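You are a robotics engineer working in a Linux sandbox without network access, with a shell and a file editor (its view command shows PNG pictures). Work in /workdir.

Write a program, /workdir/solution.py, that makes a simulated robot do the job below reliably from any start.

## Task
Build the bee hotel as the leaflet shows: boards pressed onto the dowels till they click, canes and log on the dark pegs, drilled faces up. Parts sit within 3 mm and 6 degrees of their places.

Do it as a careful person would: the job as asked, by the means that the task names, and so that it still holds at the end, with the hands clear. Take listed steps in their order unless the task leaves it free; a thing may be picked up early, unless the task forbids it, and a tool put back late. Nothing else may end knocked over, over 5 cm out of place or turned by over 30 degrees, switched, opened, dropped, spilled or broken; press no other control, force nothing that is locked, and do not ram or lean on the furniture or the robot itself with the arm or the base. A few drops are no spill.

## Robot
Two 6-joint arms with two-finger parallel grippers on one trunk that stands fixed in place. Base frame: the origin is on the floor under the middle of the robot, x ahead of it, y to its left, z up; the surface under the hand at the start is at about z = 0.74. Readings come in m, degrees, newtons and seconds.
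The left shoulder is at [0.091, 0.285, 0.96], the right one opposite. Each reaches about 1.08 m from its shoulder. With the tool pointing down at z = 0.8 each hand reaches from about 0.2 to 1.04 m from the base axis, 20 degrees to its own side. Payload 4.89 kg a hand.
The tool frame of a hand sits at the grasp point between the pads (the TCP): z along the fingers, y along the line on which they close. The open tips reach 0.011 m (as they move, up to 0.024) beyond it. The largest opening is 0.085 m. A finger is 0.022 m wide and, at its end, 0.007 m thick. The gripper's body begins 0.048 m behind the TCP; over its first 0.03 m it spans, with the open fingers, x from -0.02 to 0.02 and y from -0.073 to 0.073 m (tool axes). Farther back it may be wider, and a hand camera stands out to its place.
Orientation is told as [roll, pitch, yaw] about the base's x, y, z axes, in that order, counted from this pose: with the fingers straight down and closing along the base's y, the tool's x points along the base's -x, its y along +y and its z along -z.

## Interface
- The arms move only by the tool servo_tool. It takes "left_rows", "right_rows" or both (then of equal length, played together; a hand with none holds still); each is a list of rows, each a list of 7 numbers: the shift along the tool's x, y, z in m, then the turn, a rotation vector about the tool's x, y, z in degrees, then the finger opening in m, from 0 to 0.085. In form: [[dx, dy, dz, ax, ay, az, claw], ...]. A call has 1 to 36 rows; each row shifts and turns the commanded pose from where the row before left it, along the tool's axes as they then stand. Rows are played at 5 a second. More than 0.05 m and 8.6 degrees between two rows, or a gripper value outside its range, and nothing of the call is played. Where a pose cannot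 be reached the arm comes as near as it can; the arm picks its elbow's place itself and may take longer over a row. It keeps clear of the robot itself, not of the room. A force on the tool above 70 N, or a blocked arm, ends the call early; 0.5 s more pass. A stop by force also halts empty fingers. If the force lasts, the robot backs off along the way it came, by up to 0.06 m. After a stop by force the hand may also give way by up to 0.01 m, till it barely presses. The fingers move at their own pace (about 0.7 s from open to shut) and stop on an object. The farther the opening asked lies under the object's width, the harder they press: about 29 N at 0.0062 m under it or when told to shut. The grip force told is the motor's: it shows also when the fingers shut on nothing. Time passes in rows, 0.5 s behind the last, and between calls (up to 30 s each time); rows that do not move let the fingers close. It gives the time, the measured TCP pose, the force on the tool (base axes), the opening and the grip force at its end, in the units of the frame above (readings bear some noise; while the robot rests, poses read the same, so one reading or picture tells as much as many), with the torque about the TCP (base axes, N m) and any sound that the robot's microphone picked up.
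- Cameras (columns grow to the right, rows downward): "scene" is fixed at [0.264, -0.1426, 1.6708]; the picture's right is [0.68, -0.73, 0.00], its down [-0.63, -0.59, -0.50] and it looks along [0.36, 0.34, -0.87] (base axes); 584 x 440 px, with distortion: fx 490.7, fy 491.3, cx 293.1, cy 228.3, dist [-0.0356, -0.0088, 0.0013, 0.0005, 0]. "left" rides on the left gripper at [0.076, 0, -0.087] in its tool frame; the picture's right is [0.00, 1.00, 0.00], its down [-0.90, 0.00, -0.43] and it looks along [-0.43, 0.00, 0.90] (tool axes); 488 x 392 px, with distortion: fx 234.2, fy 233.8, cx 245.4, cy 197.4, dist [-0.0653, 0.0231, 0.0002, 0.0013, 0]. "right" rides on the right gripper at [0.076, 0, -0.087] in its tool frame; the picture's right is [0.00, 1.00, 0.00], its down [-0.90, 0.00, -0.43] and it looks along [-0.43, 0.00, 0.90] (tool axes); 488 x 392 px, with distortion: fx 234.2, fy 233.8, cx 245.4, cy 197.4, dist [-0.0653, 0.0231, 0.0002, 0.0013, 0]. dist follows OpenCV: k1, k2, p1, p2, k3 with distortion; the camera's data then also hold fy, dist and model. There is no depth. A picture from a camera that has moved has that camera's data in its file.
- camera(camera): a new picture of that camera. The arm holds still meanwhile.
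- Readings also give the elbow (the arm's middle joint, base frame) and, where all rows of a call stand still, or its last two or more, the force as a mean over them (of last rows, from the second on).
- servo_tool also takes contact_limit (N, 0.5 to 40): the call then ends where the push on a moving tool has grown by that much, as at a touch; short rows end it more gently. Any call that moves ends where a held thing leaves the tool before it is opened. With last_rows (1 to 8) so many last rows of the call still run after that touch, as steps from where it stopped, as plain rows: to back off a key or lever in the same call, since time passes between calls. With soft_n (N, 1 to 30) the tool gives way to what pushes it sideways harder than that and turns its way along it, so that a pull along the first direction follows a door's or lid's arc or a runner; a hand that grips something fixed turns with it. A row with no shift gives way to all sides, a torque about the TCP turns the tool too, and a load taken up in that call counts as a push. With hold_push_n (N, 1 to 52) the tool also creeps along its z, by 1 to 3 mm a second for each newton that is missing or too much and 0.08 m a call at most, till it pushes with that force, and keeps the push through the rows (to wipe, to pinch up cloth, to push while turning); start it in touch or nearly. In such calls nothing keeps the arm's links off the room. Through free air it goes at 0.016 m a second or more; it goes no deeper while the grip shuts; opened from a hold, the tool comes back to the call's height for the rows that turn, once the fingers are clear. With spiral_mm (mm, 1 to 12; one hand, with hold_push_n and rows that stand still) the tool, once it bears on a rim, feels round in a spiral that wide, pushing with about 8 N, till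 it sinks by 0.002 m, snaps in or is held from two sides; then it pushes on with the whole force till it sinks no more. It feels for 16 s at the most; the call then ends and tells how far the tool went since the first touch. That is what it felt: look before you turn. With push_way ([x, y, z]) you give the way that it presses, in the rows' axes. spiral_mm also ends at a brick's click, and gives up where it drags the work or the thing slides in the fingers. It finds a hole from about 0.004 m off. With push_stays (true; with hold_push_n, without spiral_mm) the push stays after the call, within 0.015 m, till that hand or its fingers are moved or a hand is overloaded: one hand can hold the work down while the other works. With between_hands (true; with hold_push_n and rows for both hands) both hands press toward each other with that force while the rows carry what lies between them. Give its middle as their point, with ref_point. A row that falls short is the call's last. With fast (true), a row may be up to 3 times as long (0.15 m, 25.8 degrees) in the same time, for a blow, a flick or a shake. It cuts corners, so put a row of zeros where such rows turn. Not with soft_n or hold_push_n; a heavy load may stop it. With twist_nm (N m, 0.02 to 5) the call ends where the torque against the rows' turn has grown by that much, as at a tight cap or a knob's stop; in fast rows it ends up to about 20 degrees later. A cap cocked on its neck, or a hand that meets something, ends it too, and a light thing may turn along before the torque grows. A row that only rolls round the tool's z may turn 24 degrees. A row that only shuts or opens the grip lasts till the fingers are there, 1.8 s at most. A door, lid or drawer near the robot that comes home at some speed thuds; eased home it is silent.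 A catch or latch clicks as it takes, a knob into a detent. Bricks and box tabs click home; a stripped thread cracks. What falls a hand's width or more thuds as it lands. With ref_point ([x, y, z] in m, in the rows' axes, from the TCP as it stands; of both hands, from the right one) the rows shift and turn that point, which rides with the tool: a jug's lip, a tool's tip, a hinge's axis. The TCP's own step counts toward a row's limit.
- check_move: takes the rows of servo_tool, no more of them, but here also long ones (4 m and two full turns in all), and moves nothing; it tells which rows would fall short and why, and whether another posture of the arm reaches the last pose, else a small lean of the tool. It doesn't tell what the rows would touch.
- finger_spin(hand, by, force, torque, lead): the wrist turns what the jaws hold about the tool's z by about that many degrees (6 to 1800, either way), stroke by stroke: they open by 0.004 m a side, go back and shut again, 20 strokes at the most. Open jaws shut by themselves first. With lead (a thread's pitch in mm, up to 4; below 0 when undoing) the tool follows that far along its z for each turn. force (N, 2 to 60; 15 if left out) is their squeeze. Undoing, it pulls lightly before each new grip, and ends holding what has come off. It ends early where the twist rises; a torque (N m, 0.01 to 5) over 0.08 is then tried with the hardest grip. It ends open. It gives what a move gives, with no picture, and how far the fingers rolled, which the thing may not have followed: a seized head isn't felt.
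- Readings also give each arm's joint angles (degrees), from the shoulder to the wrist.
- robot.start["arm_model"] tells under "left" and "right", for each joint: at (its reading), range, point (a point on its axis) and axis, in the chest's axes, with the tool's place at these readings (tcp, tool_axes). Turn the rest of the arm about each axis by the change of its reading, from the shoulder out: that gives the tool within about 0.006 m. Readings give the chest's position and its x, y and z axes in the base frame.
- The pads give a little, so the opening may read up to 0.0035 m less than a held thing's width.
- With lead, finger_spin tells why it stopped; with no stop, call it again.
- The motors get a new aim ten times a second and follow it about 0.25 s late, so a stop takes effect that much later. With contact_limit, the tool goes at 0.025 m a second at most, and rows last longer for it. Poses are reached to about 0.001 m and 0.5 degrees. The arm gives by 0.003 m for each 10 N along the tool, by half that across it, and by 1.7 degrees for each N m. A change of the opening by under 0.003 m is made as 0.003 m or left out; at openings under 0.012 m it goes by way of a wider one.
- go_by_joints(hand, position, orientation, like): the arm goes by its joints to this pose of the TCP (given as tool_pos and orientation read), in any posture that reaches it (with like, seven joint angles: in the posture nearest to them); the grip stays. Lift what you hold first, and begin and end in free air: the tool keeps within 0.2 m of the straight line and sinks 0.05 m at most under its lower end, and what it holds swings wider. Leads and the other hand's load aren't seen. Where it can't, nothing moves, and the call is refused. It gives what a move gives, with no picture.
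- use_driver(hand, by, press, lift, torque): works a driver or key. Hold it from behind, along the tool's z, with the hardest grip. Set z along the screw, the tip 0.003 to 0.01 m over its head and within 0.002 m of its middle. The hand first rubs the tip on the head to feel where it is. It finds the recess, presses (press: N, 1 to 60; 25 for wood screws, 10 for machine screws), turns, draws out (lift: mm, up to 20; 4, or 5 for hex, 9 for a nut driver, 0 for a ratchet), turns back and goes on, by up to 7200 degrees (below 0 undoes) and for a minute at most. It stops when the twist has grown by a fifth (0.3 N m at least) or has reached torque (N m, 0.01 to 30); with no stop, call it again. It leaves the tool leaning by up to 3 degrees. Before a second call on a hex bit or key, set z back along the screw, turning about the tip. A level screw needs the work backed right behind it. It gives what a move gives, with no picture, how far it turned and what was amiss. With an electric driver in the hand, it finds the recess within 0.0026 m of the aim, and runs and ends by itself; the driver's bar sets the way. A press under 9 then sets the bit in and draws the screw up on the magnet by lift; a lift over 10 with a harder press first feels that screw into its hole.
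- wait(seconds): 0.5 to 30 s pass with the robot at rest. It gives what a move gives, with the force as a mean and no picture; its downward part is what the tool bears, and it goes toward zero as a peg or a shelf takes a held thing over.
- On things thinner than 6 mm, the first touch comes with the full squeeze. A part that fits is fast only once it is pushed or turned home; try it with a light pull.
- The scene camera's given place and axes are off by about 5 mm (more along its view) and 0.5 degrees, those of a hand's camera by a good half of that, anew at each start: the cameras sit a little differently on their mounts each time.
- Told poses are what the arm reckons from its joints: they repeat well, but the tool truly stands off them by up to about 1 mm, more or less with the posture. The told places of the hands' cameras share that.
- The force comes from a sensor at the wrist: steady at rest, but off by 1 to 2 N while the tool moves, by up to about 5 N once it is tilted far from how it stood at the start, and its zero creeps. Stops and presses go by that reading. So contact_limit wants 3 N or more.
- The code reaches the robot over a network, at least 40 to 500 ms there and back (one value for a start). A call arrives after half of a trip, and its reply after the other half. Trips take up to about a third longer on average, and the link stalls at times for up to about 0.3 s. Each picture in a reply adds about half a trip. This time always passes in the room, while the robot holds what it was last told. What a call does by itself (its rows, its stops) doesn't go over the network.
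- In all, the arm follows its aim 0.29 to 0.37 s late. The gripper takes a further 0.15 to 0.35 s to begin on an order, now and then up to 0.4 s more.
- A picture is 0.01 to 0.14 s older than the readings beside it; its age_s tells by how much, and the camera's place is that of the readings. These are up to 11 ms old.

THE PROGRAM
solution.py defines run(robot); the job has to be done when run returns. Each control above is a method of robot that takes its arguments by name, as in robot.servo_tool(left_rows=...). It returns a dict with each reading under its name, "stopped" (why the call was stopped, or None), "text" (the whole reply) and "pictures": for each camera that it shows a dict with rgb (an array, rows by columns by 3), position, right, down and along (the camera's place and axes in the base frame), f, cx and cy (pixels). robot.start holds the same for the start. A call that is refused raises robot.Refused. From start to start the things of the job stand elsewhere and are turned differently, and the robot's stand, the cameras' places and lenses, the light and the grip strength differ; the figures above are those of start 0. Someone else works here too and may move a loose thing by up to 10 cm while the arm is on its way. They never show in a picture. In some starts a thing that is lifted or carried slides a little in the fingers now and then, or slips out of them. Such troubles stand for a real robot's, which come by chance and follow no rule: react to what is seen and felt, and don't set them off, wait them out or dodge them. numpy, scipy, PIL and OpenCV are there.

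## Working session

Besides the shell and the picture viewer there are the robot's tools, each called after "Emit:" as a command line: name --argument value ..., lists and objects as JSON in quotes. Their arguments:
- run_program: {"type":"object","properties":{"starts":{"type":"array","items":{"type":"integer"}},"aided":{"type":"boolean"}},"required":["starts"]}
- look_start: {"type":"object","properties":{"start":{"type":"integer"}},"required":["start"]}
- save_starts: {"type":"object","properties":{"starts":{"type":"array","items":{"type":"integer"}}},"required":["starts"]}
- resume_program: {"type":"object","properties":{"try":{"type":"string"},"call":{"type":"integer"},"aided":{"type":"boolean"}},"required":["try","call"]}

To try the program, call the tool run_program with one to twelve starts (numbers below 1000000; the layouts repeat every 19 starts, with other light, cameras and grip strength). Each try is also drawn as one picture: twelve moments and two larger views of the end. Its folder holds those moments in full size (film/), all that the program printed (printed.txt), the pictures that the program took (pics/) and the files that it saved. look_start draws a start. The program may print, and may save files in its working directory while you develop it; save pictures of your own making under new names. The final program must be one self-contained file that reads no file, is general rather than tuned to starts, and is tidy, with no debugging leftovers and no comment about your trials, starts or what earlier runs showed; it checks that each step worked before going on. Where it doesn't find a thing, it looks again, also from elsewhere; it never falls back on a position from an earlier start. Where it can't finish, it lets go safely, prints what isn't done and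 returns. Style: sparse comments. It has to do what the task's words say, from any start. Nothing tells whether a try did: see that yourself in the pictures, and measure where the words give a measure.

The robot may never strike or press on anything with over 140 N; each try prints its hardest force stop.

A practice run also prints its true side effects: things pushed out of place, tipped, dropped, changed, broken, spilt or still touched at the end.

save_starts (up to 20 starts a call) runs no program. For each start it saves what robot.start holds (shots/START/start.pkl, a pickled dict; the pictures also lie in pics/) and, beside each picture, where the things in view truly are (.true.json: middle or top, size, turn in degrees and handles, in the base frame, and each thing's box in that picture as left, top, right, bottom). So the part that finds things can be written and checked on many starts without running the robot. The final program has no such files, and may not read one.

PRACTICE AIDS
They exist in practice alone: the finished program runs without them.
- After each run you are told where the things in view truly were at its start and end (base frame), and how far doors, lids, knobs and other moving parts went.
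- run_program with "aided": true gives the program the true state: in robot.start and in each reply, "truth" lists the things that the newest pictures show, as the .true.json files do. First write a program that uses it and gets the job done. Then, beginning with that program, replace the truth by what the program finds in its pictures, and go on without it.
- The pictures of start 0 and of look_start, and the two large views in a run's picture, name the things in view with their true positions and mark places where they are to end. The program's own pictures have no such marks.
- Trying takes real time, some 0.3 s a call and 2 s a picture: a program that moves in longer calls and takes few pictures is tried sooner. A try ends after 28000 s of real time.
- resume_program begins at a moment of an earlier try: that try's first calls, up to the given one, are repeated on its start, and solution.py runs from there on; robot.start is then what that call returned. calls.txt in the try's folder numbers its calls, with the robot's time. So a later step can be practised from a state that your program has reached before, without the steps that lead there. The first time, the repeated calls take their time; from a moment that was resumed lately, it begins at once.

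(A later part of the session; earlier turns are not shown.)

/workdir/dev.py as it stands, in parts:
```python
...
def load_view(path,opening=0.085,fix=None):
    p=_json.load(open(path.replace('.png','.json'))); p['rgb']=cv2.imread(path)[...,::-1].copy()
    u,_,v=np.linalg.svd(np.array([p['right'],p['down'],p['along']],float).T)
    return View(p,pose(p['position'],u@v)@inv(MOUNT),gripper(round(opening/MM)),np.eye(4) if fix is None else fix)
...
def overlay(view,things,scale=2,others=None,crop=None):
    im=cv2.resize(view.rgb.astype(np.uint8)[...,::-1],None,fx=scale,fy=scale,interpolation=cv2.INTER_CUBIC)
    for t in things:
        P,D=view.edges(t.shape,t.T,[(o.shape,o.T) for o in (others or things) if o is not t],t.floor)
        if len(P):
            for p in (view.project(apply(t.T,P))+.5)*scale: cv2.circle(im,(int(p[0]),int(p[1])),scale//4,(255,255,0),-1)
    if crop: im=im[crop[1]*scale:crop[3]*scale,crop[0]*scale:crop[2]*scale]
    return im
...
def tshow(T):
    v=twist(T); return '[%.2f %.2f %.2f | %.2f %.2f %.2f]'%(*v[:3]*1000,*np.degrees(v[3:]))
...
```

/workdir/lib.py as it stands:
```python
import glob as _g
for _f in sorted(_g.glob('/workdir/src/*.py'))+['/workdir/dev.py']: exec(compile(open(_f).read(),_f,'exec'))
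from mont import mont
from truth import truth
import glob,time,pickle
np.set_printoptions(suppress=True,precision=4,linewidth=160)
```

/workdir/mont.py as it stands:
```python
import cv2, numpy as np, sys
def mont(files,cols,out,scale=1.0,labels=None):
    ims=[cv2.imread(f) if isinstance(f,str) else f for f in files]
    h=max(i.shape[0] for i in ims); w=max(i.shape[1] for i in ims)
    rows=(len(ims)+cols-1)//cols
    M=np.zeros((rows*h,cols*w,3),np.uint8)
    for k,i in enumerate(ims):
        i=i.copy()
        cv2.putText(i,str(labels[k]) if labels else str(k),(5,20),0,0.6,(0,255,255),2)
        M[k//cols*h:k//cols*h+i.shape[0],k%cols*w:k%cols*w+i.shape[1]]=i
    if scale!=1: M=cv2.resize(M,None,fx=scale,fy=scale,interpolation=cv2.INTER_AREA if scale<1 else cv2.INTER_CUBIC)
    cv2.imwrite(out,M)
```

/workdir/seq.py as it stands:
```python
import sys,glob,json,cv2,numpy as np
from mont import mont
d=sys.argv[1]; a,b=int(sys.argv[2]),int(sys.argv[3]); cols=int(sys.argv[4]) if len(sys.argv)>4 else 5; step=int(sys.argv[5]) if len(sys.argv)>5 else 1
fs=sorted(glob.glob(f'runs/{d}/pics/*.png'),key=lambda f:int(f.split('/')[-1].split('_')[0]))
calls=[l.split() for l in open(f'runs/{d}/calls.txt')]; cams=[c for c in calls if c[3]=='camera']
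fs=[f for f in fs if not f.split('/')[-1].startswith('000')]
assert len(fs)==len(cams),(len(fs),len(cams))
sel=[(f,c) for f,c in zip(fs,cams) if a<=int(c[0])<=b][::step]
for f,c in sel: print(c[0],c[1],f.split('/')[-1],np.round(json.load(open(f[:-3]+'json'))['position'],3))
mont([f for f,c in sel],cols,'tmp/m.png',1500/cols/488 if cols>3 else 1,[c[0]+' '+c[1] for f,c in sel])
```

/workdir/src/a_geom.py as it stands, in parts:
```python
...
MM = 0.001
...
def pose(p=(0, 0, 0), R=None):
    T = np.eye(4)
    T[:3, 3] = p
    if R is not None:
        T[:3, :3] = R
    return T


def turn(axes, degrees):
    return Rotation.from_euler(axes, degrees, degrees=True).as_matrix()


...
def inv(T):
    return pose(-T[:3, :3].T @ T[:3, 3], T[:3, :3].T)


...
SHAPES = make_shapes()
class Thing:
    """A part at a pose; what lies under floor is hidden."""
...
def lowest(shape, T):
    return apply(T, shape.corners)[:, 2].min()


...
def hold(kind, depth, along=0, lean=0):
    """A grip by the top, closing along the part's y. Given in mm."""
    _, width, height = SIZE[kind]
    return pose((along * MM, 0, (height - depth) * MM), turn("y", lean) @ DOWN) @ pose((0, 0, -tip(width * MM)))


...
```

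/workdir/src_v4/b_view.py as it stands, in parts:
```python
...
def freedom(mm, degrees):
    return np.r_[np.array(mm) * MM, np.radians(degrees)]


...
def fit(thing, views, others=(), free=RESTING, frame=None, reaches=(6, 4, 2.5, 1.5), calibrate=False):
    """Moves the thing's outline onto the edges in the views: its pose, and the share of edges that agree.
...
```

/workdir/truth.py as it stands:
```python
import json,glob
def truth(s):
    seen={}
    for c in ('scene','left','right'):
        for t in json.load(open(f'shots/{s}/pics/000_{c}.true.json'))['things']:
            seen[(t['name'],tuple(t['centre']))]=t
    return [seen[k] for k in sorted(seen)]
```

View /workdir/tmp/m.png

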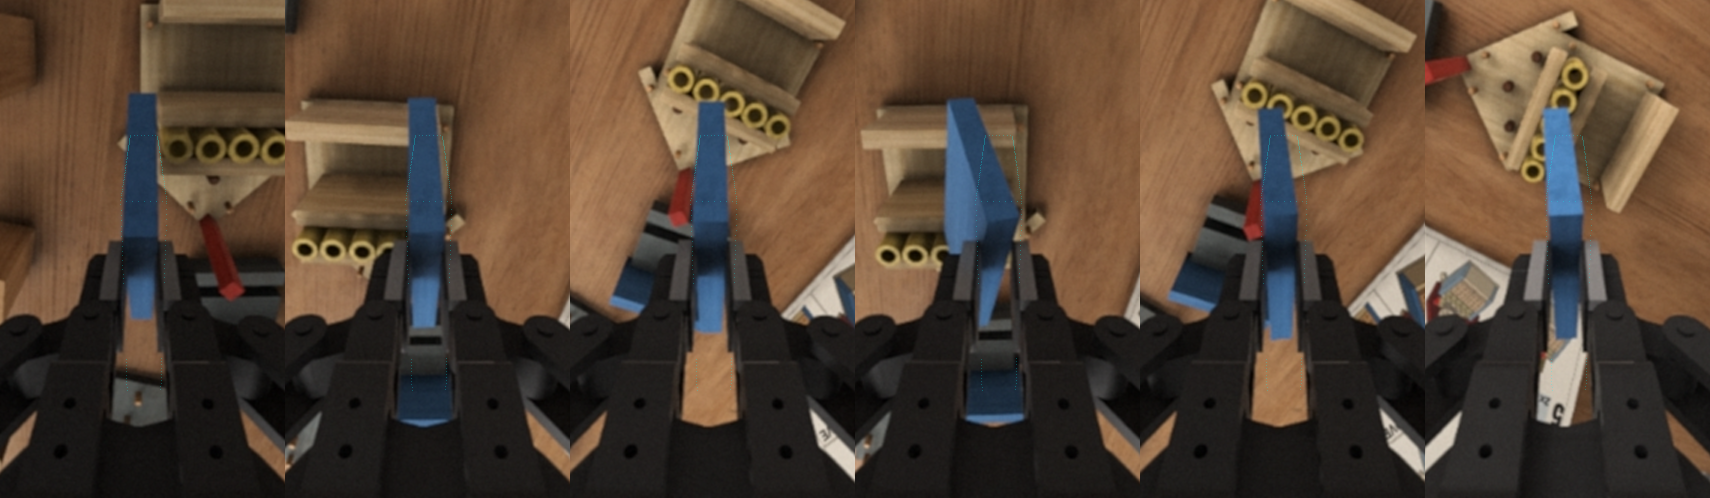

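```bash
cd /workdir; for f in runs/0{2[5-9],3[0-5]}*/log.txt; do awk -v f=$f '/^checkpoint/{n=$2} /^load /{s=$0; sub(/.*load [a-z]* ?\[/,"",s); gsub(/[\[\]|]/," ",s); split(s,a," "); if(a[7]<0.62 || a[5]>4 || a[5]<-4) print substr(f,6,12),n,substr($0,1,150)}' $f; done | head -50; cat runs/0{2[5-9],3[0-5]}*/log.txt | grep -c "^load anew"
```

```text
026_start10/  load anew [0.11 0.20 -0.01 | 0.22 0.10 0.14] 0.617 0.625 true [-0.2 -0.5  0. ] tilt 0
026_start11/  load anew [0.47 0.36 -1.30 | -0.06 -0.33 -0.27] 0.477 0.405 true [15.4 -0.  -0.8] tilt 1
026_start13/  load anew [-0.02 -3.09 1.61 | -2.86 -0.52 0.01] 0.591 0.369 true [ 2.9  0.4 -0.6] tilt 2
026_start13/  load anew [-5.97 1.10 -1.56 | 0.91 4.32 0.03] 0.481 0.409 true [1.5 0.6 0. ] tilt 0
026_start13/  load anew [0.52 -3.10 1.32 | -2.78 -0.78 -0.00] 0.545 0.381 
026_start13/  load anew [-0.56 -2.99 2.21 | -2.37 -0.62 -0.00] 0.571 0.386 true [2.5 0.  0. ] tilt 0
026_start13/  load anew [-0.09 -1.31 -4.09 | -1.13 0.93 0.04] 0.599 0.548 true [ 2.4 -0.2  0.2] tilt 0
026_start13/  load anew [-4.52 -0.22 -6.29 | -0.12 1.86 -0.23] 0.333 0.254 true [ -0.2   1.3 -25. ] tilt 1
026_start13/  load anew [-0.80 0.48 -2.43 | 0.60 -0.23 -0.33] 0.488 0.386 true [ 0.1 -0.5 -9. ] tilt 0
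026_start13/  load anew [-5.90 -0.06 0.55 | 0.11 6.62 -0.31] 0.347 0.275 true [-0.1  0.7  0.2] tilt 0
026_start18/  load anew [-0.58 -1.56 1.70 | -1.36 -0.37 0.00] 0.542 0.461 
026_start2/l  load anew [-1.05 1.83 1.39 | 1.69 0.17 0.00] 0.535 0.435 true [ 0.7 -0.4  0.8] tilt 2
026_start2/l  load anew [0.84 1.73 -0.17 | 1.67 -0.37 0.00] 0.562 0.558 
026_start7/l  load anew [-0.27 1.47 1.11 | 1.44 0.29 0.00] 0.577 0.481 true [-0.5 -0.4  0.8] tilt 1
027_start3/l 4 load  [-1.08 -1.69 -0.12 | -1.31 0.81 -0.00] 0.606 0.659 true [ 0.3  0.3 -0.6] tilt 0
029_start20/ 2 load  [8.96 0.23 1.20 | 0.26 -6.52 -0.01] 0.718 0.679 true [0.2 0.3 0.5] tilt 0
029_start23/ 13 load  [-2.64 -0.55 -0.04 | -0.50 1.91 -0.00] 0.605 0.617 true [ 1.2 -0.6 -2.2] tilt 0
029_start25/ 3 load  [9.89 0.83 -0.80 | 0.54 -5.94 -0.05] 0.781 0.773 true [-0.1 -0.  -0.6] tilt 0
029_start25/ 4 load  [9.94 0.46 -0.89 | 0.23 -5.92 -0.01] 0.808 0.789 true [-0.6 -0.5 -1.1] tilt 0
029_start28/ 7 load anew [0.11 0.54 1.07 | 0.80 0.05 0.07] 0.591 0.571 true [-0.9 -0.6 -0.7] tilt 0
029_start30/ 3 load  [-5.31 -1.69 -0.05 | -1.28 3.69 -0.05] 0.573 0.54 true [ 1.1 -0.3 -1.8] tilt 0
029_start30/ 14 load  [1.17 0.46 -1.09 | 0.34 -0.24 0.00] 0.596 0.576 
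029_start33/ 4 load anew [-0.80 0.62 1.26 | 0.16 -0.06 0.00] 0.607 0.564 true [ 0.4 -0.2  0.5] tilt 0
029_start33/ 13 load anew [-4.93 0.82 -0.66 | -0.12 3.88 -0.01] 0.612 0.552 true [ 0.5  0.2 -0.2] tilt 0
029_start36/ 0 load anew [0.53 1.70 0.78 | 1.35 -0.61 0.00] 0.561 0.551 true [ 3.3  0.2 -0.5] tilt 1
029_start36/ 1 load anew [0.65 1.66 0.73 | 1.34 -0.38 0.00] 0.552 0.487 true [ 1.1 -0.1 -0.3] tilt 1
029_start36/ 2 load anew [0.40 1.50 1.02 | 1.05 -0.26 -0.01] 0.579 0.5 
029_start36/ 4 load anew [1.37 1.98 0.29 | 1.68 -0.86 0.44] 0.573 0.553 true [ 3. -0.  0.] tilt 1
033_start42/ 1 load anew [6.65 -0.03 -17.21 | 0.10 -5.08 -0.07] 0.78 0.302 [0.36 -0.02 -0.31 | -0.32 -0.23 -0.14] true [  4.   -0.1 -18. ] tilt 6
034_start45/ 0 load anew [-0.16 -0.26 6.56 | -0.00 -7.96 0.14] 0.538 0.446 [-0.17 -0.01 -0.24 | -0.01 0.07 0.04] true [-12.4   0.    3.9] tilt 178
034_start47/ 0 load anew [-0.77 0.13 3.51 | -0.10 0.51 -0.23] 0.541 0.549 [-0.34 0.09 1.40 | -0.00 0.16 -0.07] true [12.  -0.1  4.9] tilt 4
034_start47/ 0 load  [7.09 0.33 -1.85 | 0.15 -5.74 0.06] 0.748 0.603 [0.92 -0.13 -0.39 | -0.08 -0.25 -0.00] true [-0.3 -0.7 -0.1] tilt 0
034_start47/ 0 load  [8.25 0.66 -2.46 | 0.41 -6.17 0.05] 0.69 0.626 [0.93 -0.15 -0.35 | -0.11 -0.29 -0.01] true [ 0.4 -0.3 -0.5] tilt 0
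034_start49/ 0 load anew [-3.30 -0.24 0.58 | -0.35 -0.52 -0.08] 0.543 0.471 [-0.06 -0.12 -0.21 | -0.04 -0.15 -0.04] true [-12.1  -0.9  -0.3] tilt 89
035_start58/ 2 load  [0.28 0.14 -0.57 | 0.13 0.24 0.00] 0.61 0.648 [-0.09 -0.04 -0.09 | -0.02 0.17 0.00] true [ 0.1  0.8 -0.9] tilt 0
035_start58/ 4 load  [1.92 0.49 -0.70 | 0.43 -0.91 -0.00] 0.601 0.613 [0.64 0.14 -0.10 | 0.12 -0.38 0.00] true [-21.6  -0.5 -22.9] tilt 0
035_start58/ 14 load anew [-10.51 -0.15 -1.75 | -0.02 4.57 0.02] 0.87 0.817 [0.24 0.16 -0.64 | 0.08 0.23 0.05] true [ 0.2  0.4 -0.1] tilt 90
035_start58/ 16 load  [11.78 -0.27 3.88 | -0.24 -8.67 0.24] 0.673 0.66 [-0.31 -0.03 -0.01 | -0.04 0.30 0.04] true [-0.9 -0.2 -0.7] tilt 0
035_start60/ 1 load anew [-5.31 -0.07 -0.54 | -0.03 3.07 0.03] 0.499 0.488 [0.46 0.00 -0.64 | -0.02 -0.09 -0.01] 
035_start60/ 1 load  [0.57 -0.18 -0.55 | -0.14 0.02 0.00] 0.612 0.668 [0.20 -0.03 -0.13 | -0.03 0.02 -0.00] true [0.2 0.5 0.3] tilt 180
035_start60/ 15 load  [10.75 0.12 -3.11 | 0.08 -8.05 -0.01] 0.715 0.734 [0.53 -0.04 -0.31 | -0.06 -0.28 -0.03] true [-0.2 -0.5  0.8] tilt 0
035_start62/ 4 load  [8.28 0.25 -0.98 | 0.06 -4.81 -0.02] 0.752 0.699 [0.06 -0.05 0.08 | -0.07 -0.07 -0.00] true [-21.1  -0.4 -23. ] tilt 0
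035_start63/ 16 load anew [-0.19 -0.19 1.56 | -0.22 -0.17 -0.16] 0.602 0.528 [-0.30 -0.12 0.19 | -0.09 -0.13 -0.00] true [-0.9 -0.8 14.4] tilt 89
035_start67/ 15 load  [11.28 0.93 2.27 | 0.54 -6.17 -0.21] 0.836 0.685 [0.51 0.03 -0.83 | -0.04 -0.20 -0.04] true [-0.3 -0.1 -0.4] tilt 0
035_start67/ 15 load  [10.67 1.18 2.82 | 0.73 -5.93 -0.17] 0.841 0.7 [0.19 0.02 -0.55 | -0.01 -0.07 -0.01] true [-0.3 -0.1  0.8] tilt 0
035_start67/ 16 load  [11.30 0.79 4.15 | 0.54 -6.34 -0.07] 0.74 0.725 [-0.27 -0.05 -0.05 | -0.01 0.17 0.00] true [-0.7  0.3  0.1] tilt 0
035_start68/ 7 load anew [-6.73 0.18 -1.75 | -0.27 6.75 0.26] 0.751 0.64 [0.42 0.24 -0.33 | -0.03 -0.21 -0.13] true [-0.3  0.1  0.9] tilt 0
809
```

```bash
cd /workdir; export OMP_NUM_THREADS=1; cat > t60.py <<'E'
from lib import *
import lib; lib.note=lambda *a:None
d='runs/036_start1003/pics/'
ims=[]
LOOSE=freedom((10,0.5,10),(0.6,10,0.3))
for n in (455,458,461,474,480):
    v=load_view(d+f'{n}_left.png',0.012)
    v.fix[:]=0; v.fix[:]=np.eye(4)
    H=inv(hold('side',28,14)); pads=v.tool@pose((0,0,0.02)); fits=[]; t0=time.time()
    for down,pitch in itertools.product((0,10,20),range(-90,91,10)):
        start=pads@pose((0,0,down*MM),turn('y',pitch))@inv(pads)@v.tool@H
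        T,s=fit(Thing('side',start),[v],(),freedom((10,2,10),(0.6,10,0.3)),pads,(14,10,7,4,2.5,1.5)); fits.append((s,T,down,pitch))
    fits.sort(key=lambda f:-f[0]); print(n,time.time()-t0)
    for s,T,dn,p in fits[:5]: print('  ',round(s,2),dn,p,tshow(inv(pads)@T@inv(v.tool@H)@pads),'lowest %.3f'%lowest(SHAPES['side'],T))
    ims.append(overlay(v,[Thing('side',fits[0][1])],3,crop=(150,60,340,392)))
cv2.imwrite('tmp/m.png',cv2.resize(np.hstack(ims),None,fx=.5,fy=.5,interpolation=cv2.INTER_AREA))
E
python3 t60.py
```

```text
455 3.326692581176758
   0.96 20 40 [-24.65 -1.03 47.37 | -0.42 32.38 0.18] lowest 0.812
   0.78 20 -50 [2.53 -1.07 12.22 | -0.17 -62.00 0.24] lowest 0.827
   0.77 20 -60 [2.54 -1.08 12.21 | -0.15 -62.01 0.25] lowest 0.827
   0.75 10 -60 [5.12 -0.79 6.94 | -0.17 -64.78 -0.01] lowest 0.832
   0.75 10 -70 [5.15 -0.79 6.89 | -0.17 -64.80 -0.00] lowest 0.833
458 2.616337537765503
   0.89 10 -60 [-1.26 -1.18 11.60 | 1.63 -59.70 -1.33] lowest 0.826
   0.86 0 -50 [-2.14 -0.96 1.57 | 1.16 -56.05 -0.82] lowest 0.836
   0.79 20 -60 [-8.93 -2.23 26.26 | 0.57 -49.68 -0.42] lowest 0.812
   0.78 0 -70 [1.97 -1.18 2.81 | 0.70 -62.69 -0.57] lowest 0.836
   0.77 0 -60 [1.58 -1.20 3.50 | 0.83 -62.27 -0.59] lowest 0.835
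461 2.5604724884033203
   0.79 0 -70 [1.50 -1.00 5.76 | 0.12 -64.89 -0.10] lowest 0.887
   0.78 10 -70 [1.31 -1.00 6.18 | 0.09 -64.69 -0.10] lowest 0.887
   0.74 0 -60 [-0.27 -0.98 3.14 | 0.23 -61.80 -0.23] lowest 0.889
   0.71 0 90 [-6.00 -1.17 46.28 | -0.01 106.94 0.14] lowest 0.882
   0.71 20 -70 [5.52 -1.08 16.48 | 0.11 -71.86 -0.06] lowest 0.879
474 2.20583176612854
   0.65 20 -20 [1.03 -1.89 26.43 | 0.18 -8.97 -0.30] lowest 0.888
   0.65 20 -10 [2.90 -1.48 24.15 | 0.09 -3.83 -0.24] lowest 0.896
   0.63 20 -50 [1.15 -2.28 22.19 | 0.32 -36.18 -0.31] lowest 0.872
   0.61 20 -40 [0.34 -2.28 24.05 | 0.31 -33.29 -0.27] lowest 0.872
   0.6 10 -50 [-3.35 -2.47 21.52 | 0.40 -46.31 -0.33] lowest 0.869
480 2.085117816925049
   0.67 0 -70 [-0.29 -1.61 4.52 | 0.74 -65.79 -0.39] lowest 0.889
   0.64 20 -50 [-6.56 -2.24 24.64 | 0.60 -46.28 -0.49] lowest 0.868
   0.63 20 10 [0.23 -0.60 21.98 | 0.35 11.13 -0.23] lowest 0.898
   0.61 20 0 [-2.41 -1.04 27.92 | -0.05 1.42 -0.49] lowest 0.898
   0.6 10 10 [0.27 -0.59 21.91 | 0.35 11.27 -0.22] lowest 0.898
```

View /workdir/tmp/m.png

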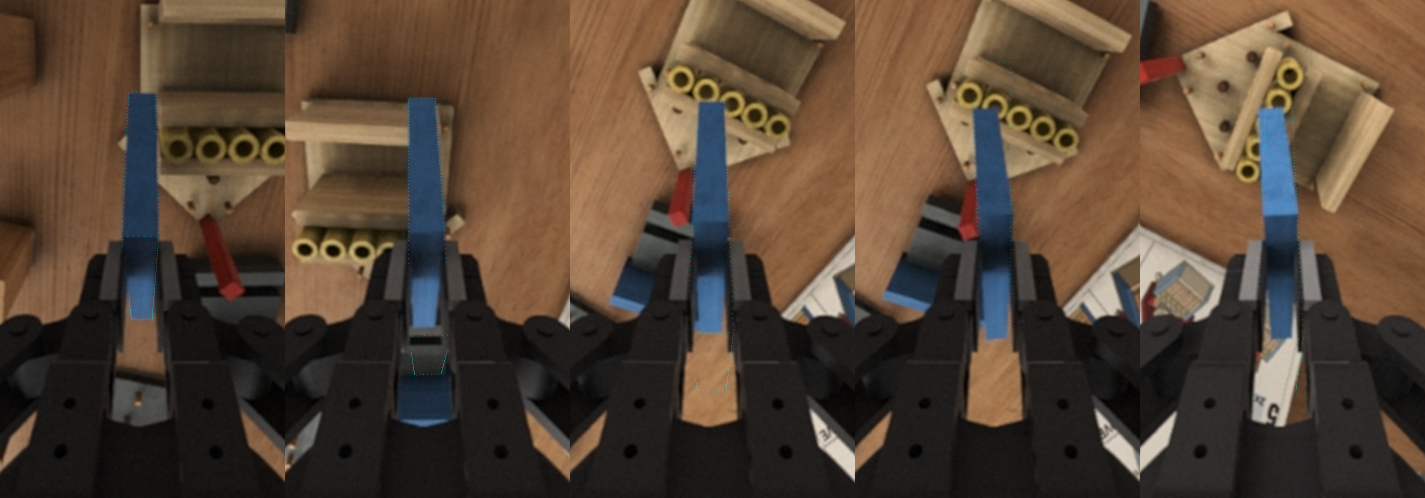

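```bash
cd /workdir; export OMP_NUM_THREADS=1; awk '$1>=850{printf "%s %s %s;", $1,$2,substr($4,1,2)}' runs/036_start1002/calls.txt | sed 's/[0-9]* [0-9.]* ch;//g; s/[0-9]* [0-9.]* wa;//g' | cut -c1-2600; echo; python3 seq.py 036_start1002 930 1010 6 | tr '\n' ';'; grep -v "^$" runs/036_start1002/calls.txt | awk '{ $1="";$2="";$3=""; print}' | sort | uniq -c
```

```text
850 1716.1 ca;851 1718.4 se;852 1719.6 se;853 1720.8 se;854 1722.0 se;855 1723.9 se;856 1725.6 se;857 1727.2 se;858 1729.0 se;859 1730.2 se;860 1732.5 se;861 1734.7 se;862 1736.4 se;863 1738.2 se;865 1739.8 ca;866 1745.0 se;867 1746.1 se;907 1763.0 se;908 1764.9 se;909 1768.1 se;910 1769.8 se;911 1772.2 se;912 1773.5 se;913 1778.5 se;915 1780.1 ca;916 1785.2 se;918 1786.8 ca;919 1790.0 se;921 1791.7 ca;922 1795.8 se;924 1797.6 ca;925 1817.3 se;927 1819.0 ca;928 1822.9 se;930 1824.5 ca;931 1828.2 se;933 1829.9 ca;934 1833.6 se;936 1835.2 ca;937 1840.7 se;938 1843.9 se;939 1846.6 se;940 1852.7 se;941 1854.3 se;942 1859.6 se;944 1861.2 ca;945 1865.1 se;947 1866.8 ca;948 1870.5 se;950 1872.0 ca;951 1875.9 se;953 1877.5 ca;954 1883.1 se;955 1886.5 se;956 1889.2 se;957 1895.6 se;958 1897.1 se;959 1903.2 se;961 1904.8 ca;962 1908.5 se;964 1910.2 ca;965 1913.9 se;967 1915.5 ca;968 1919.4 se;970 1921.0 ca;971 1940.4 se;972 1944.6 se;973 1947.2 se;974 1953.1 se;975 1954.7 se;976 1958.2 se;977 1963.6 se;978 1972.8 se;979 1974.7 se;980 1976.5 se;981 1977.7 se;982 1981.3 se;983 1986.8 se;984 1989.1 se;986 1990.8 ca;987 1995.0 se;989 1996.6 ca;990 2010.7 se;992 2012.3 ca;993 2018.4 se;995 2020.0 ca;996 2024.0 se;998 2025.6 ca;999 2030.4 se;1000 2034.5 se;1001 2037.3 se;1002 2039.0 se;1003 2040.5 se;1004 2044.1 se;1005 2049.6 se;1006 2058.8 se;1007 2060.0 se;1008 2061.8 se;1009 2063.1 se;1010 2066.7 se;1011 2072.0 se;1012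 2074.4 se;1014 2076.0 ca;1015 2080.3 se;1017 2081.9 ca;1018 2097.3 se;1020 2098.9 ca;1021 2104.8 se;1023 2106.4 ca;1024 2110.3 se;1026 2111.9 ca;1027 2116.7 se;1028 2121.0 se;1029 2123.6 se;1030 2124.8 se;1031 2126.4 se;1032 2129.9 se;1033 2135.3 se;1034 2144.5 se;1035 2145.8 se;1036 2147.5 se;1037 2148.8 se;1038 2152.3 se;1039 2158.2 se;1040 2160.5 se;1042 2162.1 ca;1043 2166.4 se;1045 2168.0 ca;1046 2182.8 se;1048 2184.5 ca;1049 2190.4 se;1051 2192.0 ca;1052 2195.9 se;1054 2197.6 ca;1055 2202.4 se;1056 2206.6 se;1057 2209.2 se;1058 2210.3 se;1059 2211.9 se;1060 2215.4 se;1061 2220.8 se;1062 2229.9 se;1063 2231.2 se;1064 2233.0 se;1065 2234.2 se;1066 2237.8 se;1067 2243.1 se;1068 2245.6 se;1070 2247.1 ca;1071 2251.4 se;1073 2253.0 ca;1074 2267.2 se;1076 2268.9 ca;1077 2275.0 se;1079 2276.6 ca;1080 2280.5 se;1082 2282.1 ca;1083 2286.8 se;1084 2291.1 se;1085 2293.7 se;1086 2294.9 se;1087 2296.4 se;1088 2300.0 se;1089 2305.6 se;1090 2314.7 se;1091 2315.9 se;1092 2317.7 se;1093 2319.0 se;1094 2322.5 se;1095 2328.1 se;1096 2330.4 se;1098 2332.1 ca;1099 2336.3 se;1101 2337.9 ca;1102 2353.8 se;1104 2355.3 ca;1105 2361.2 se;1107 2362.8 ca;1108 2366.7 se;1110

930 1824.5 990_left.png [0.651 0.496 0.962];933 1829.9 993_left.png [0.653 0.352 0.963];936 1835.2 996_left.png [0.778 0.264 0.95 ];944 1861.2 1004_left.png [0.702 0.651 0.951];947 1866.8 1007_left.png [0.588 0.552 0.962];950 1872.0 1010_left.png [0.604 0.406 0.961];953 1877.5 1013_left.png [0.737 0.333 0.949];961 1904.8 1021_left.png [0.598 0.674 0.944];964 1910.2 1024_left.png [0.49  0.567 0.956];967 1915.5 1028_left.png [0.514 0.423 0.957];970 1921.0 1031_left.png [0.652 0.358 0.944];986 1990.8 1047_left.png [0.427 0.547 1.109];989 1996.6 1050_left.png [0.437 0.347 1.042];992 2012.3 1053_left.png [0.54  0.662 0.932];995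 2020.0 1057_left.png [0.458 0.413 0.94 ];998 2025.6 1060_left.png [0.596 0.346 0.932];    201    camera
     47    check_move
    699    servo_tool
    201    wait
```

View /workdir/tmp/m.png

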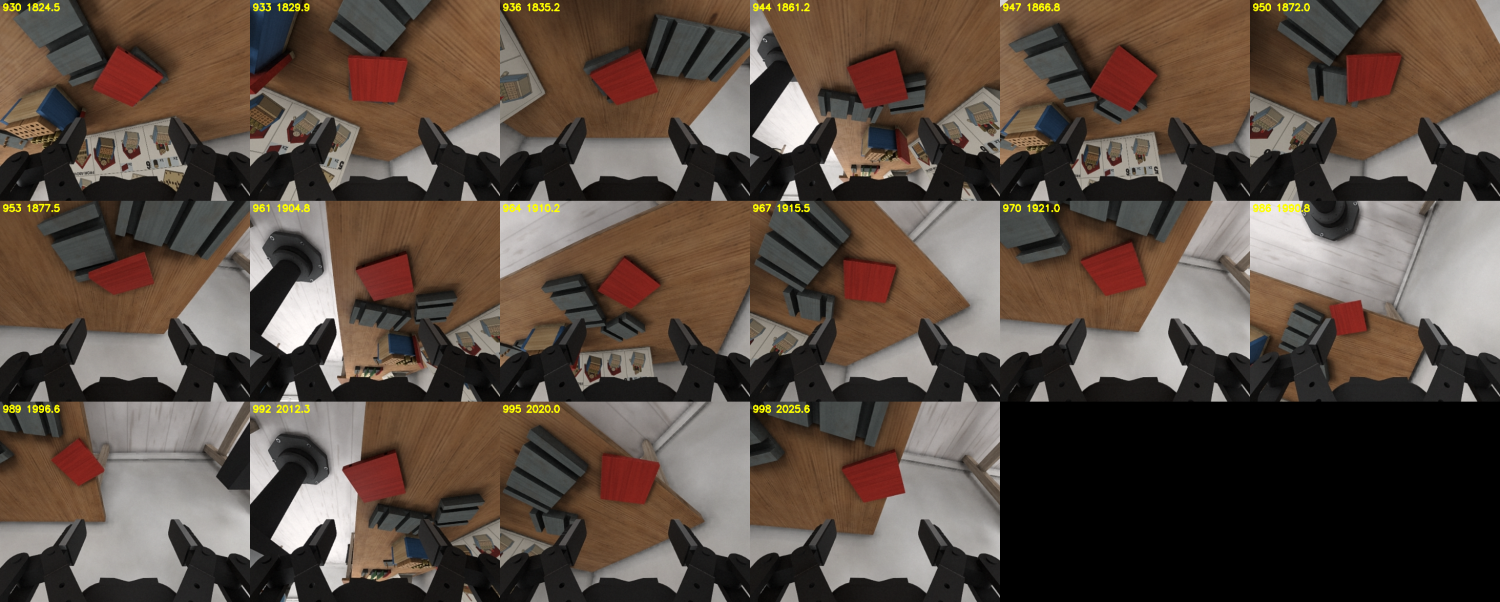

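```bash
cd /workdir; wc -l src/*.py; cat src/d_arm.py
```

```text
  408 src/a_geom.py
  171 src/b_view.py
  253 src/c_detect.py
  208 src/d_arm.py
  675 src/e_job.py
 1715 total


# ---------------------------------------------------------------- arms

OPEN = 0.085
CLEAR = 0.872
LANE = 0.78
LEAST_STEP = freedom((1, 1, 1), (0.5, 0.5, 0.5))

Posture = collections.namedtuple("Posture", "spare swing roll joints")
Load = collections.namedtuple("Load", "kind H width grip")


class Trouble(Exception):
    """A step did not go as it should."""


def facing(yaw, lean=0):
    """The tool's axes with the camera behind it and the fingers leaning ahead, both along yaw."""
    return turn("yz", [-lean, yaw]) @ DOWN


class Arm:
    def __init__(self, robot, name):
        self.robot, self.name = robot, name
        self.side = 1 if name == "left" else -1
        self.rest = pose((0.45, 0.41 * self.side, 1.08), DOWN)
        self.fix = np.eye(4)
        self.claw, self.load, self.snaps = OPEN, None, 0
        self.read(robot.start)
        model = robot.start["arm_model"][name]
        chest = pose(robot.start["chest position"], np.array(robot.start["chest axes"]).T)
        points, across = np.array(model["point"]), np.array(model["axis"][1])
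        in_plane = points - np.outer(points @ across, across)
        self.base = apply(chest, points[0])
        self.length = sum(np.linalg.norm(in_plane[b] - in_plane[a]) for a, b in ((1, 3), (3, 4)))
        self.offset = abs((points[5] - points[0]) @ across)
        wrist = model["tcp"] - points[5]
        self.wrist, self.hand = abs(wrist @ model["axis"][5]), abs(wrist @ model["axis"][6])

    def read(self, reply):
        self.T = pose(reply[self.name + "_tool_pos"], turn("xyz", reply[self.name + "_orientation"]) @ DOWN)
        self.force = np.array(reply[self.name + "_ft_force"])
        self.opening = reply[self.name + "_finger_gap"]
        self.snaps += sum(line.startswith("heard") and ("snap" in line or "click" in line) for line in reply["text"].splitlines())
        log_reply(self, reply)  #dev
        if self.load and (self.opening < (self.load.width - 4) * MM or "left the tool" in reply["text"]):
            kind, self.load = self.load.kind, None
            raise Trouble(f"the {kind} left the {self.name} hand")

    def posture(self, T):
        """For a tool pose: the arm's spare length and heading, the roll of its last joint, the places of the two before."""
        w = T[:3, 3] - self.hand * T[:3, 2] - self.base
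        swing = np.arctan2(w[1], w[0]) + self.side * np.arcsin(min(self.offset / np.hypot(w[0], w[1]), 1))
        across = np.array([-np.sin(swing), np.cos(swing), 0])
        ahead = unit(np.cross(T[:3, 2], across))
        joints = np.array([w, w - self.wrist * ahead + self.side * self.offset * across])
        roll = np.degrees(np.arctan2(-ahead @ T[:3, 1], -ahead @ T[:3, 0]))
        return Posture(self.length - np.linalg.norm(joints[1]), np.degrees(swing), roll, joints + self.base)

    def reaches(self, *poses, spare=0.012):
        """Whether the arm takes these poses with its wrist above the parts and away from the trunk."""
        return all(p.spare > spare and abs(p.roll) < 160 and (p.joints.min(0) > (0.3, -np.inf, WRIST_FLOOR)).all() for p in map(self.posture, poses))

    def split(self, T):
        """A pose as position, lean and a yaw that is unwound like the last joint."""
        axis = np.cross(-UP, T[:3, 2])
        lean = unit(axis) * np.radians(angle(-UP, T[:3, 2]))
        _, swing, roll, _ = self.posture(T)
        yaw = heading(Rotation.from_rotvec(-lean).apply(-T[:3, 0]))
        return np.r_[T[:3, 3], lean, swing + roll + wrap(yaw - swing - roll)]

    def shape(self):
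        hand = gripper(round(self.opening / MM))
        return hand.joined(SHAPES[self.load.kind], self.load.H) if self.load else hand

    def above(self, T):
        """The pose, raised till hand and load clear all that stands on the table."""
        return raised(T, max(CLEAR - min(lowest(self.shape(), T), lowest(gripper(85, True), T)), 0))

    def play(self, rows, **options):
        rows = [[*map(float, row), self.claw] for row in rows]
        reply = self.robot.servo_tool(**{self.name + "_rows": rows}, **options)
        self.read(reply)
        return reply["stopped"]

    def rows(self, targets, pace, swing=7.5):
        """Straight ways from target to target, in multiples of the servo's least steps."""
        T, rows = self.T, []
        for start, target in zip((T, *targets), targets):
            a, b = self.split(start), self.split(target)
            degrees = np.degrees(np.linalg.norm(b[3:6] - a[3:6])) + abs(b[6] - a[6])
            n = int(np.ceil(max(np.linalg.norm(b[:3] - a[:3]) / pace, degrees / swing, 1)))
            steps = np.r_[0.35, 0.7, np.ones(n - 2), 0.7, 0.35] if n > 2 and pace > 0.01 else np.ones(n)
            for c in a + np.outer(np.cumsum(steps) / steps.sum(), b - a):
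                aim = pose(c[:3], Rotation.from_rotvec(c[3:6]).as_matrix() @ turn("z", c[6]) @ DOWN)
                row = np.round(twist(inv(T) @ aim) / LEAST_STEP) * LEAST_STEP
                if row.any():
                    T = T @ nudge(row)
                    rows.append([*row[:3], *np.degrees(row[3:])])
        return rows

    def can(self, *targets):
        """Whether the robot's own check finds nothing against a way through the targets."""
        rows = [[*map(float, row), self.claw] for row in self.rows(targets, 0.1, 20)[:36]]
        return not rows or "fall short" not in self.robot.check_move(**{self.name + "_rows": rows})["text"]

    def move(self, *targets, pace=0.04, **options):
        """Goes through the targets. Returns why it stopped, if it did."""
        rows = self.rows(targets, pace)
        for first in range(0, len(rows), 36):
            stopped = self.play(rows[first:first + 36], **options)
            if stopped:
                return stopped
        return None

    def go(self, *targets, **options):
        """A move that has to arrive."""
        stopped = self.move(*targets, **options)
        if stopped or np.linalg.norm(self.T[:3, 3] - targets[-1][:3, 3]) > 6 * MM:
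            raise Trouble(f"the {self.name} hand did not get where it should: {stopped}")

    def fly(self, T):
        """Goes up and over to T; long ways and turns are made in front of the leaflet, those of a level hand at its rest."""
        if max(self.T[2, 2], T[2, 2]) > -0.5 and T is not self.rest:
            self.fly(self.rest)
        way = [self.above(self.T), T]
        if np.linalg.norm((T - self.T)[:2, 3]) > 0.08 or np.linalg.norm(twist(inv(self.T) @ T)[3:]) > 0.35:
            way[1:1] = [shifted(W, (min(LANE - W[0, 3] + min(self.hand * W[0, 2], 0), 0), 0, 0)) for W in way]
        self.go(*way)

    def lower(self, T):
        """A gentle move that may end at a touch just short of T."""
        stopped = self.move(T, pace=0.01, contact_limit=5)
        if np.linalg.norm((self.T - T)[:3, 3]) > (3 if stopped else 6) * MM:
            raise Trouble(f"the {self.name} hand met something on its way down")

    def withdraw(self, by=0.035):
        """Draws the fingers straight back, then goes up."""
        self.move(self.T @ pose((0, 0, -by)), pace=0.008)
        self.move(self.above(self.T), pace=0.02)

    def align(self, T, point):
        """Turns the tool as T, then brings a point of the tool's frame to where T has it."""
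        self.go(T)
        for _ in range(8):
            error = apply(inv(self.T) @ T, point) - point
            if np.abs(error[:2]).max() < 0.35 * MM:
                return
            self.play([np.r_[error, 0, 0, 0]])

    def feel(self, depth, limit=5):
        """Goes down by depth at most. Returns whether it touched."""
        return bool(self.move(raised(self.T, -depth), pace=0.004, contact_limit=limit))

    def push(self, force, **options):
        self.play(np.zeros((6, 6)), hold_push_n=force, **options)

    def grip(self, claw):
        self.claw = float(np.clip(claw, 0, OPEN))
        self.play(np.zeros((2, 6)))

    def seize(self, kind, grip, T):
        """Shuts on a part that is in that grip with the tool at T, and lifts it."""
        width = breadth(kind, grip)
        self.grip(0)
        if abs(self.opening - width * MM) > 4 * MM:
            raise Trouble(f"the {self.name} hand did not get hold of the {kind}")
        self.load = Load(kind, nudge(twist(inv(self.T) @ T) * [1, 0, 1, 0, 1, 0]) @ inv(grip), width, grip)
        note("gripped", self.opening * 1000, self.force)  #dev
        self.go(raised(self.T, 0.03), pace=0.008)
        self.go(self.above(self.T))

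    def release(self, by):
        self.load = None
        self.grip(self.opening + by)

    def look(self):
        self.read(self.robot.wait(seconds=0.5))
        return View(self.robot.camera(camera=self.name)["pictures"][self.name], self.T, self.shape(), self.fix)

    def gauge(self, view, anew=True):
        """Fits the load in a view. Takes its pose in the fingers anew, or tells whether it seems to have slid."""
        kind, H = self.load[:2]
        bare = copy.copy(view)
        bare.hand = gripper(round(self.opening / MM))
        pads, fits = view.tool @ pose((0, 0, 0.02)), []
        for down, pitch in itertools.product(range(0, 26, 4), (0, -6, 6)):
            start = pads @ pose((0, 0, down * MM), turn("y", pitch)) @ inv(pads) @ view.tool @ H
            T, share = fit(Thing(kind, start), [bare], (), HELD, pads)
            fits.append((share - 0.005 * (min(down, 12) + 2 * abs(pitch)), inv(view.tool) @ T))
        share, best = max(fits, key=lambda f: f[0])
        T, same = fit(Thing(kind, view.tool @ H), [bare], (), HELD / 3, pads, (2, 1.5))
        note("load", "anew" * anew, tshow(inv(H) @ best), share, same, tshow(inv(view.tool @ H) @ T), true_load(self, Thing(kind, view.tool @ H)))  #dev
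        if anew and max(share, same) > 0.5:
            self.load = self.load._replace(H=best if share > same + 0.06 else inv(view.tool) @ T)
        return share > max(same + 0.1, 0.5) and apart(SHAPES[kind], H, best) > 2.5 * MM

    def viewpoint(self, P, yaw, distance, lean=0):
        """A pose with P in the free part of the picture; the tool leans further ahead where that is needed to reach."""
        yaw += heading(P - self.base)
        for lean in range(lean, 45, 5):
            R = facing(yaw, lean)
            ray = R @ MOUNT[:3, :3] @ unit(np.array([0, -0.35 if self.load else -0.15, 1]))
            T = self.above(pose(P - distance * ray - R @ MOUNT[:3, 3], R))
            if self.reaches(T, spare=0.03):
                return T
        return None
```

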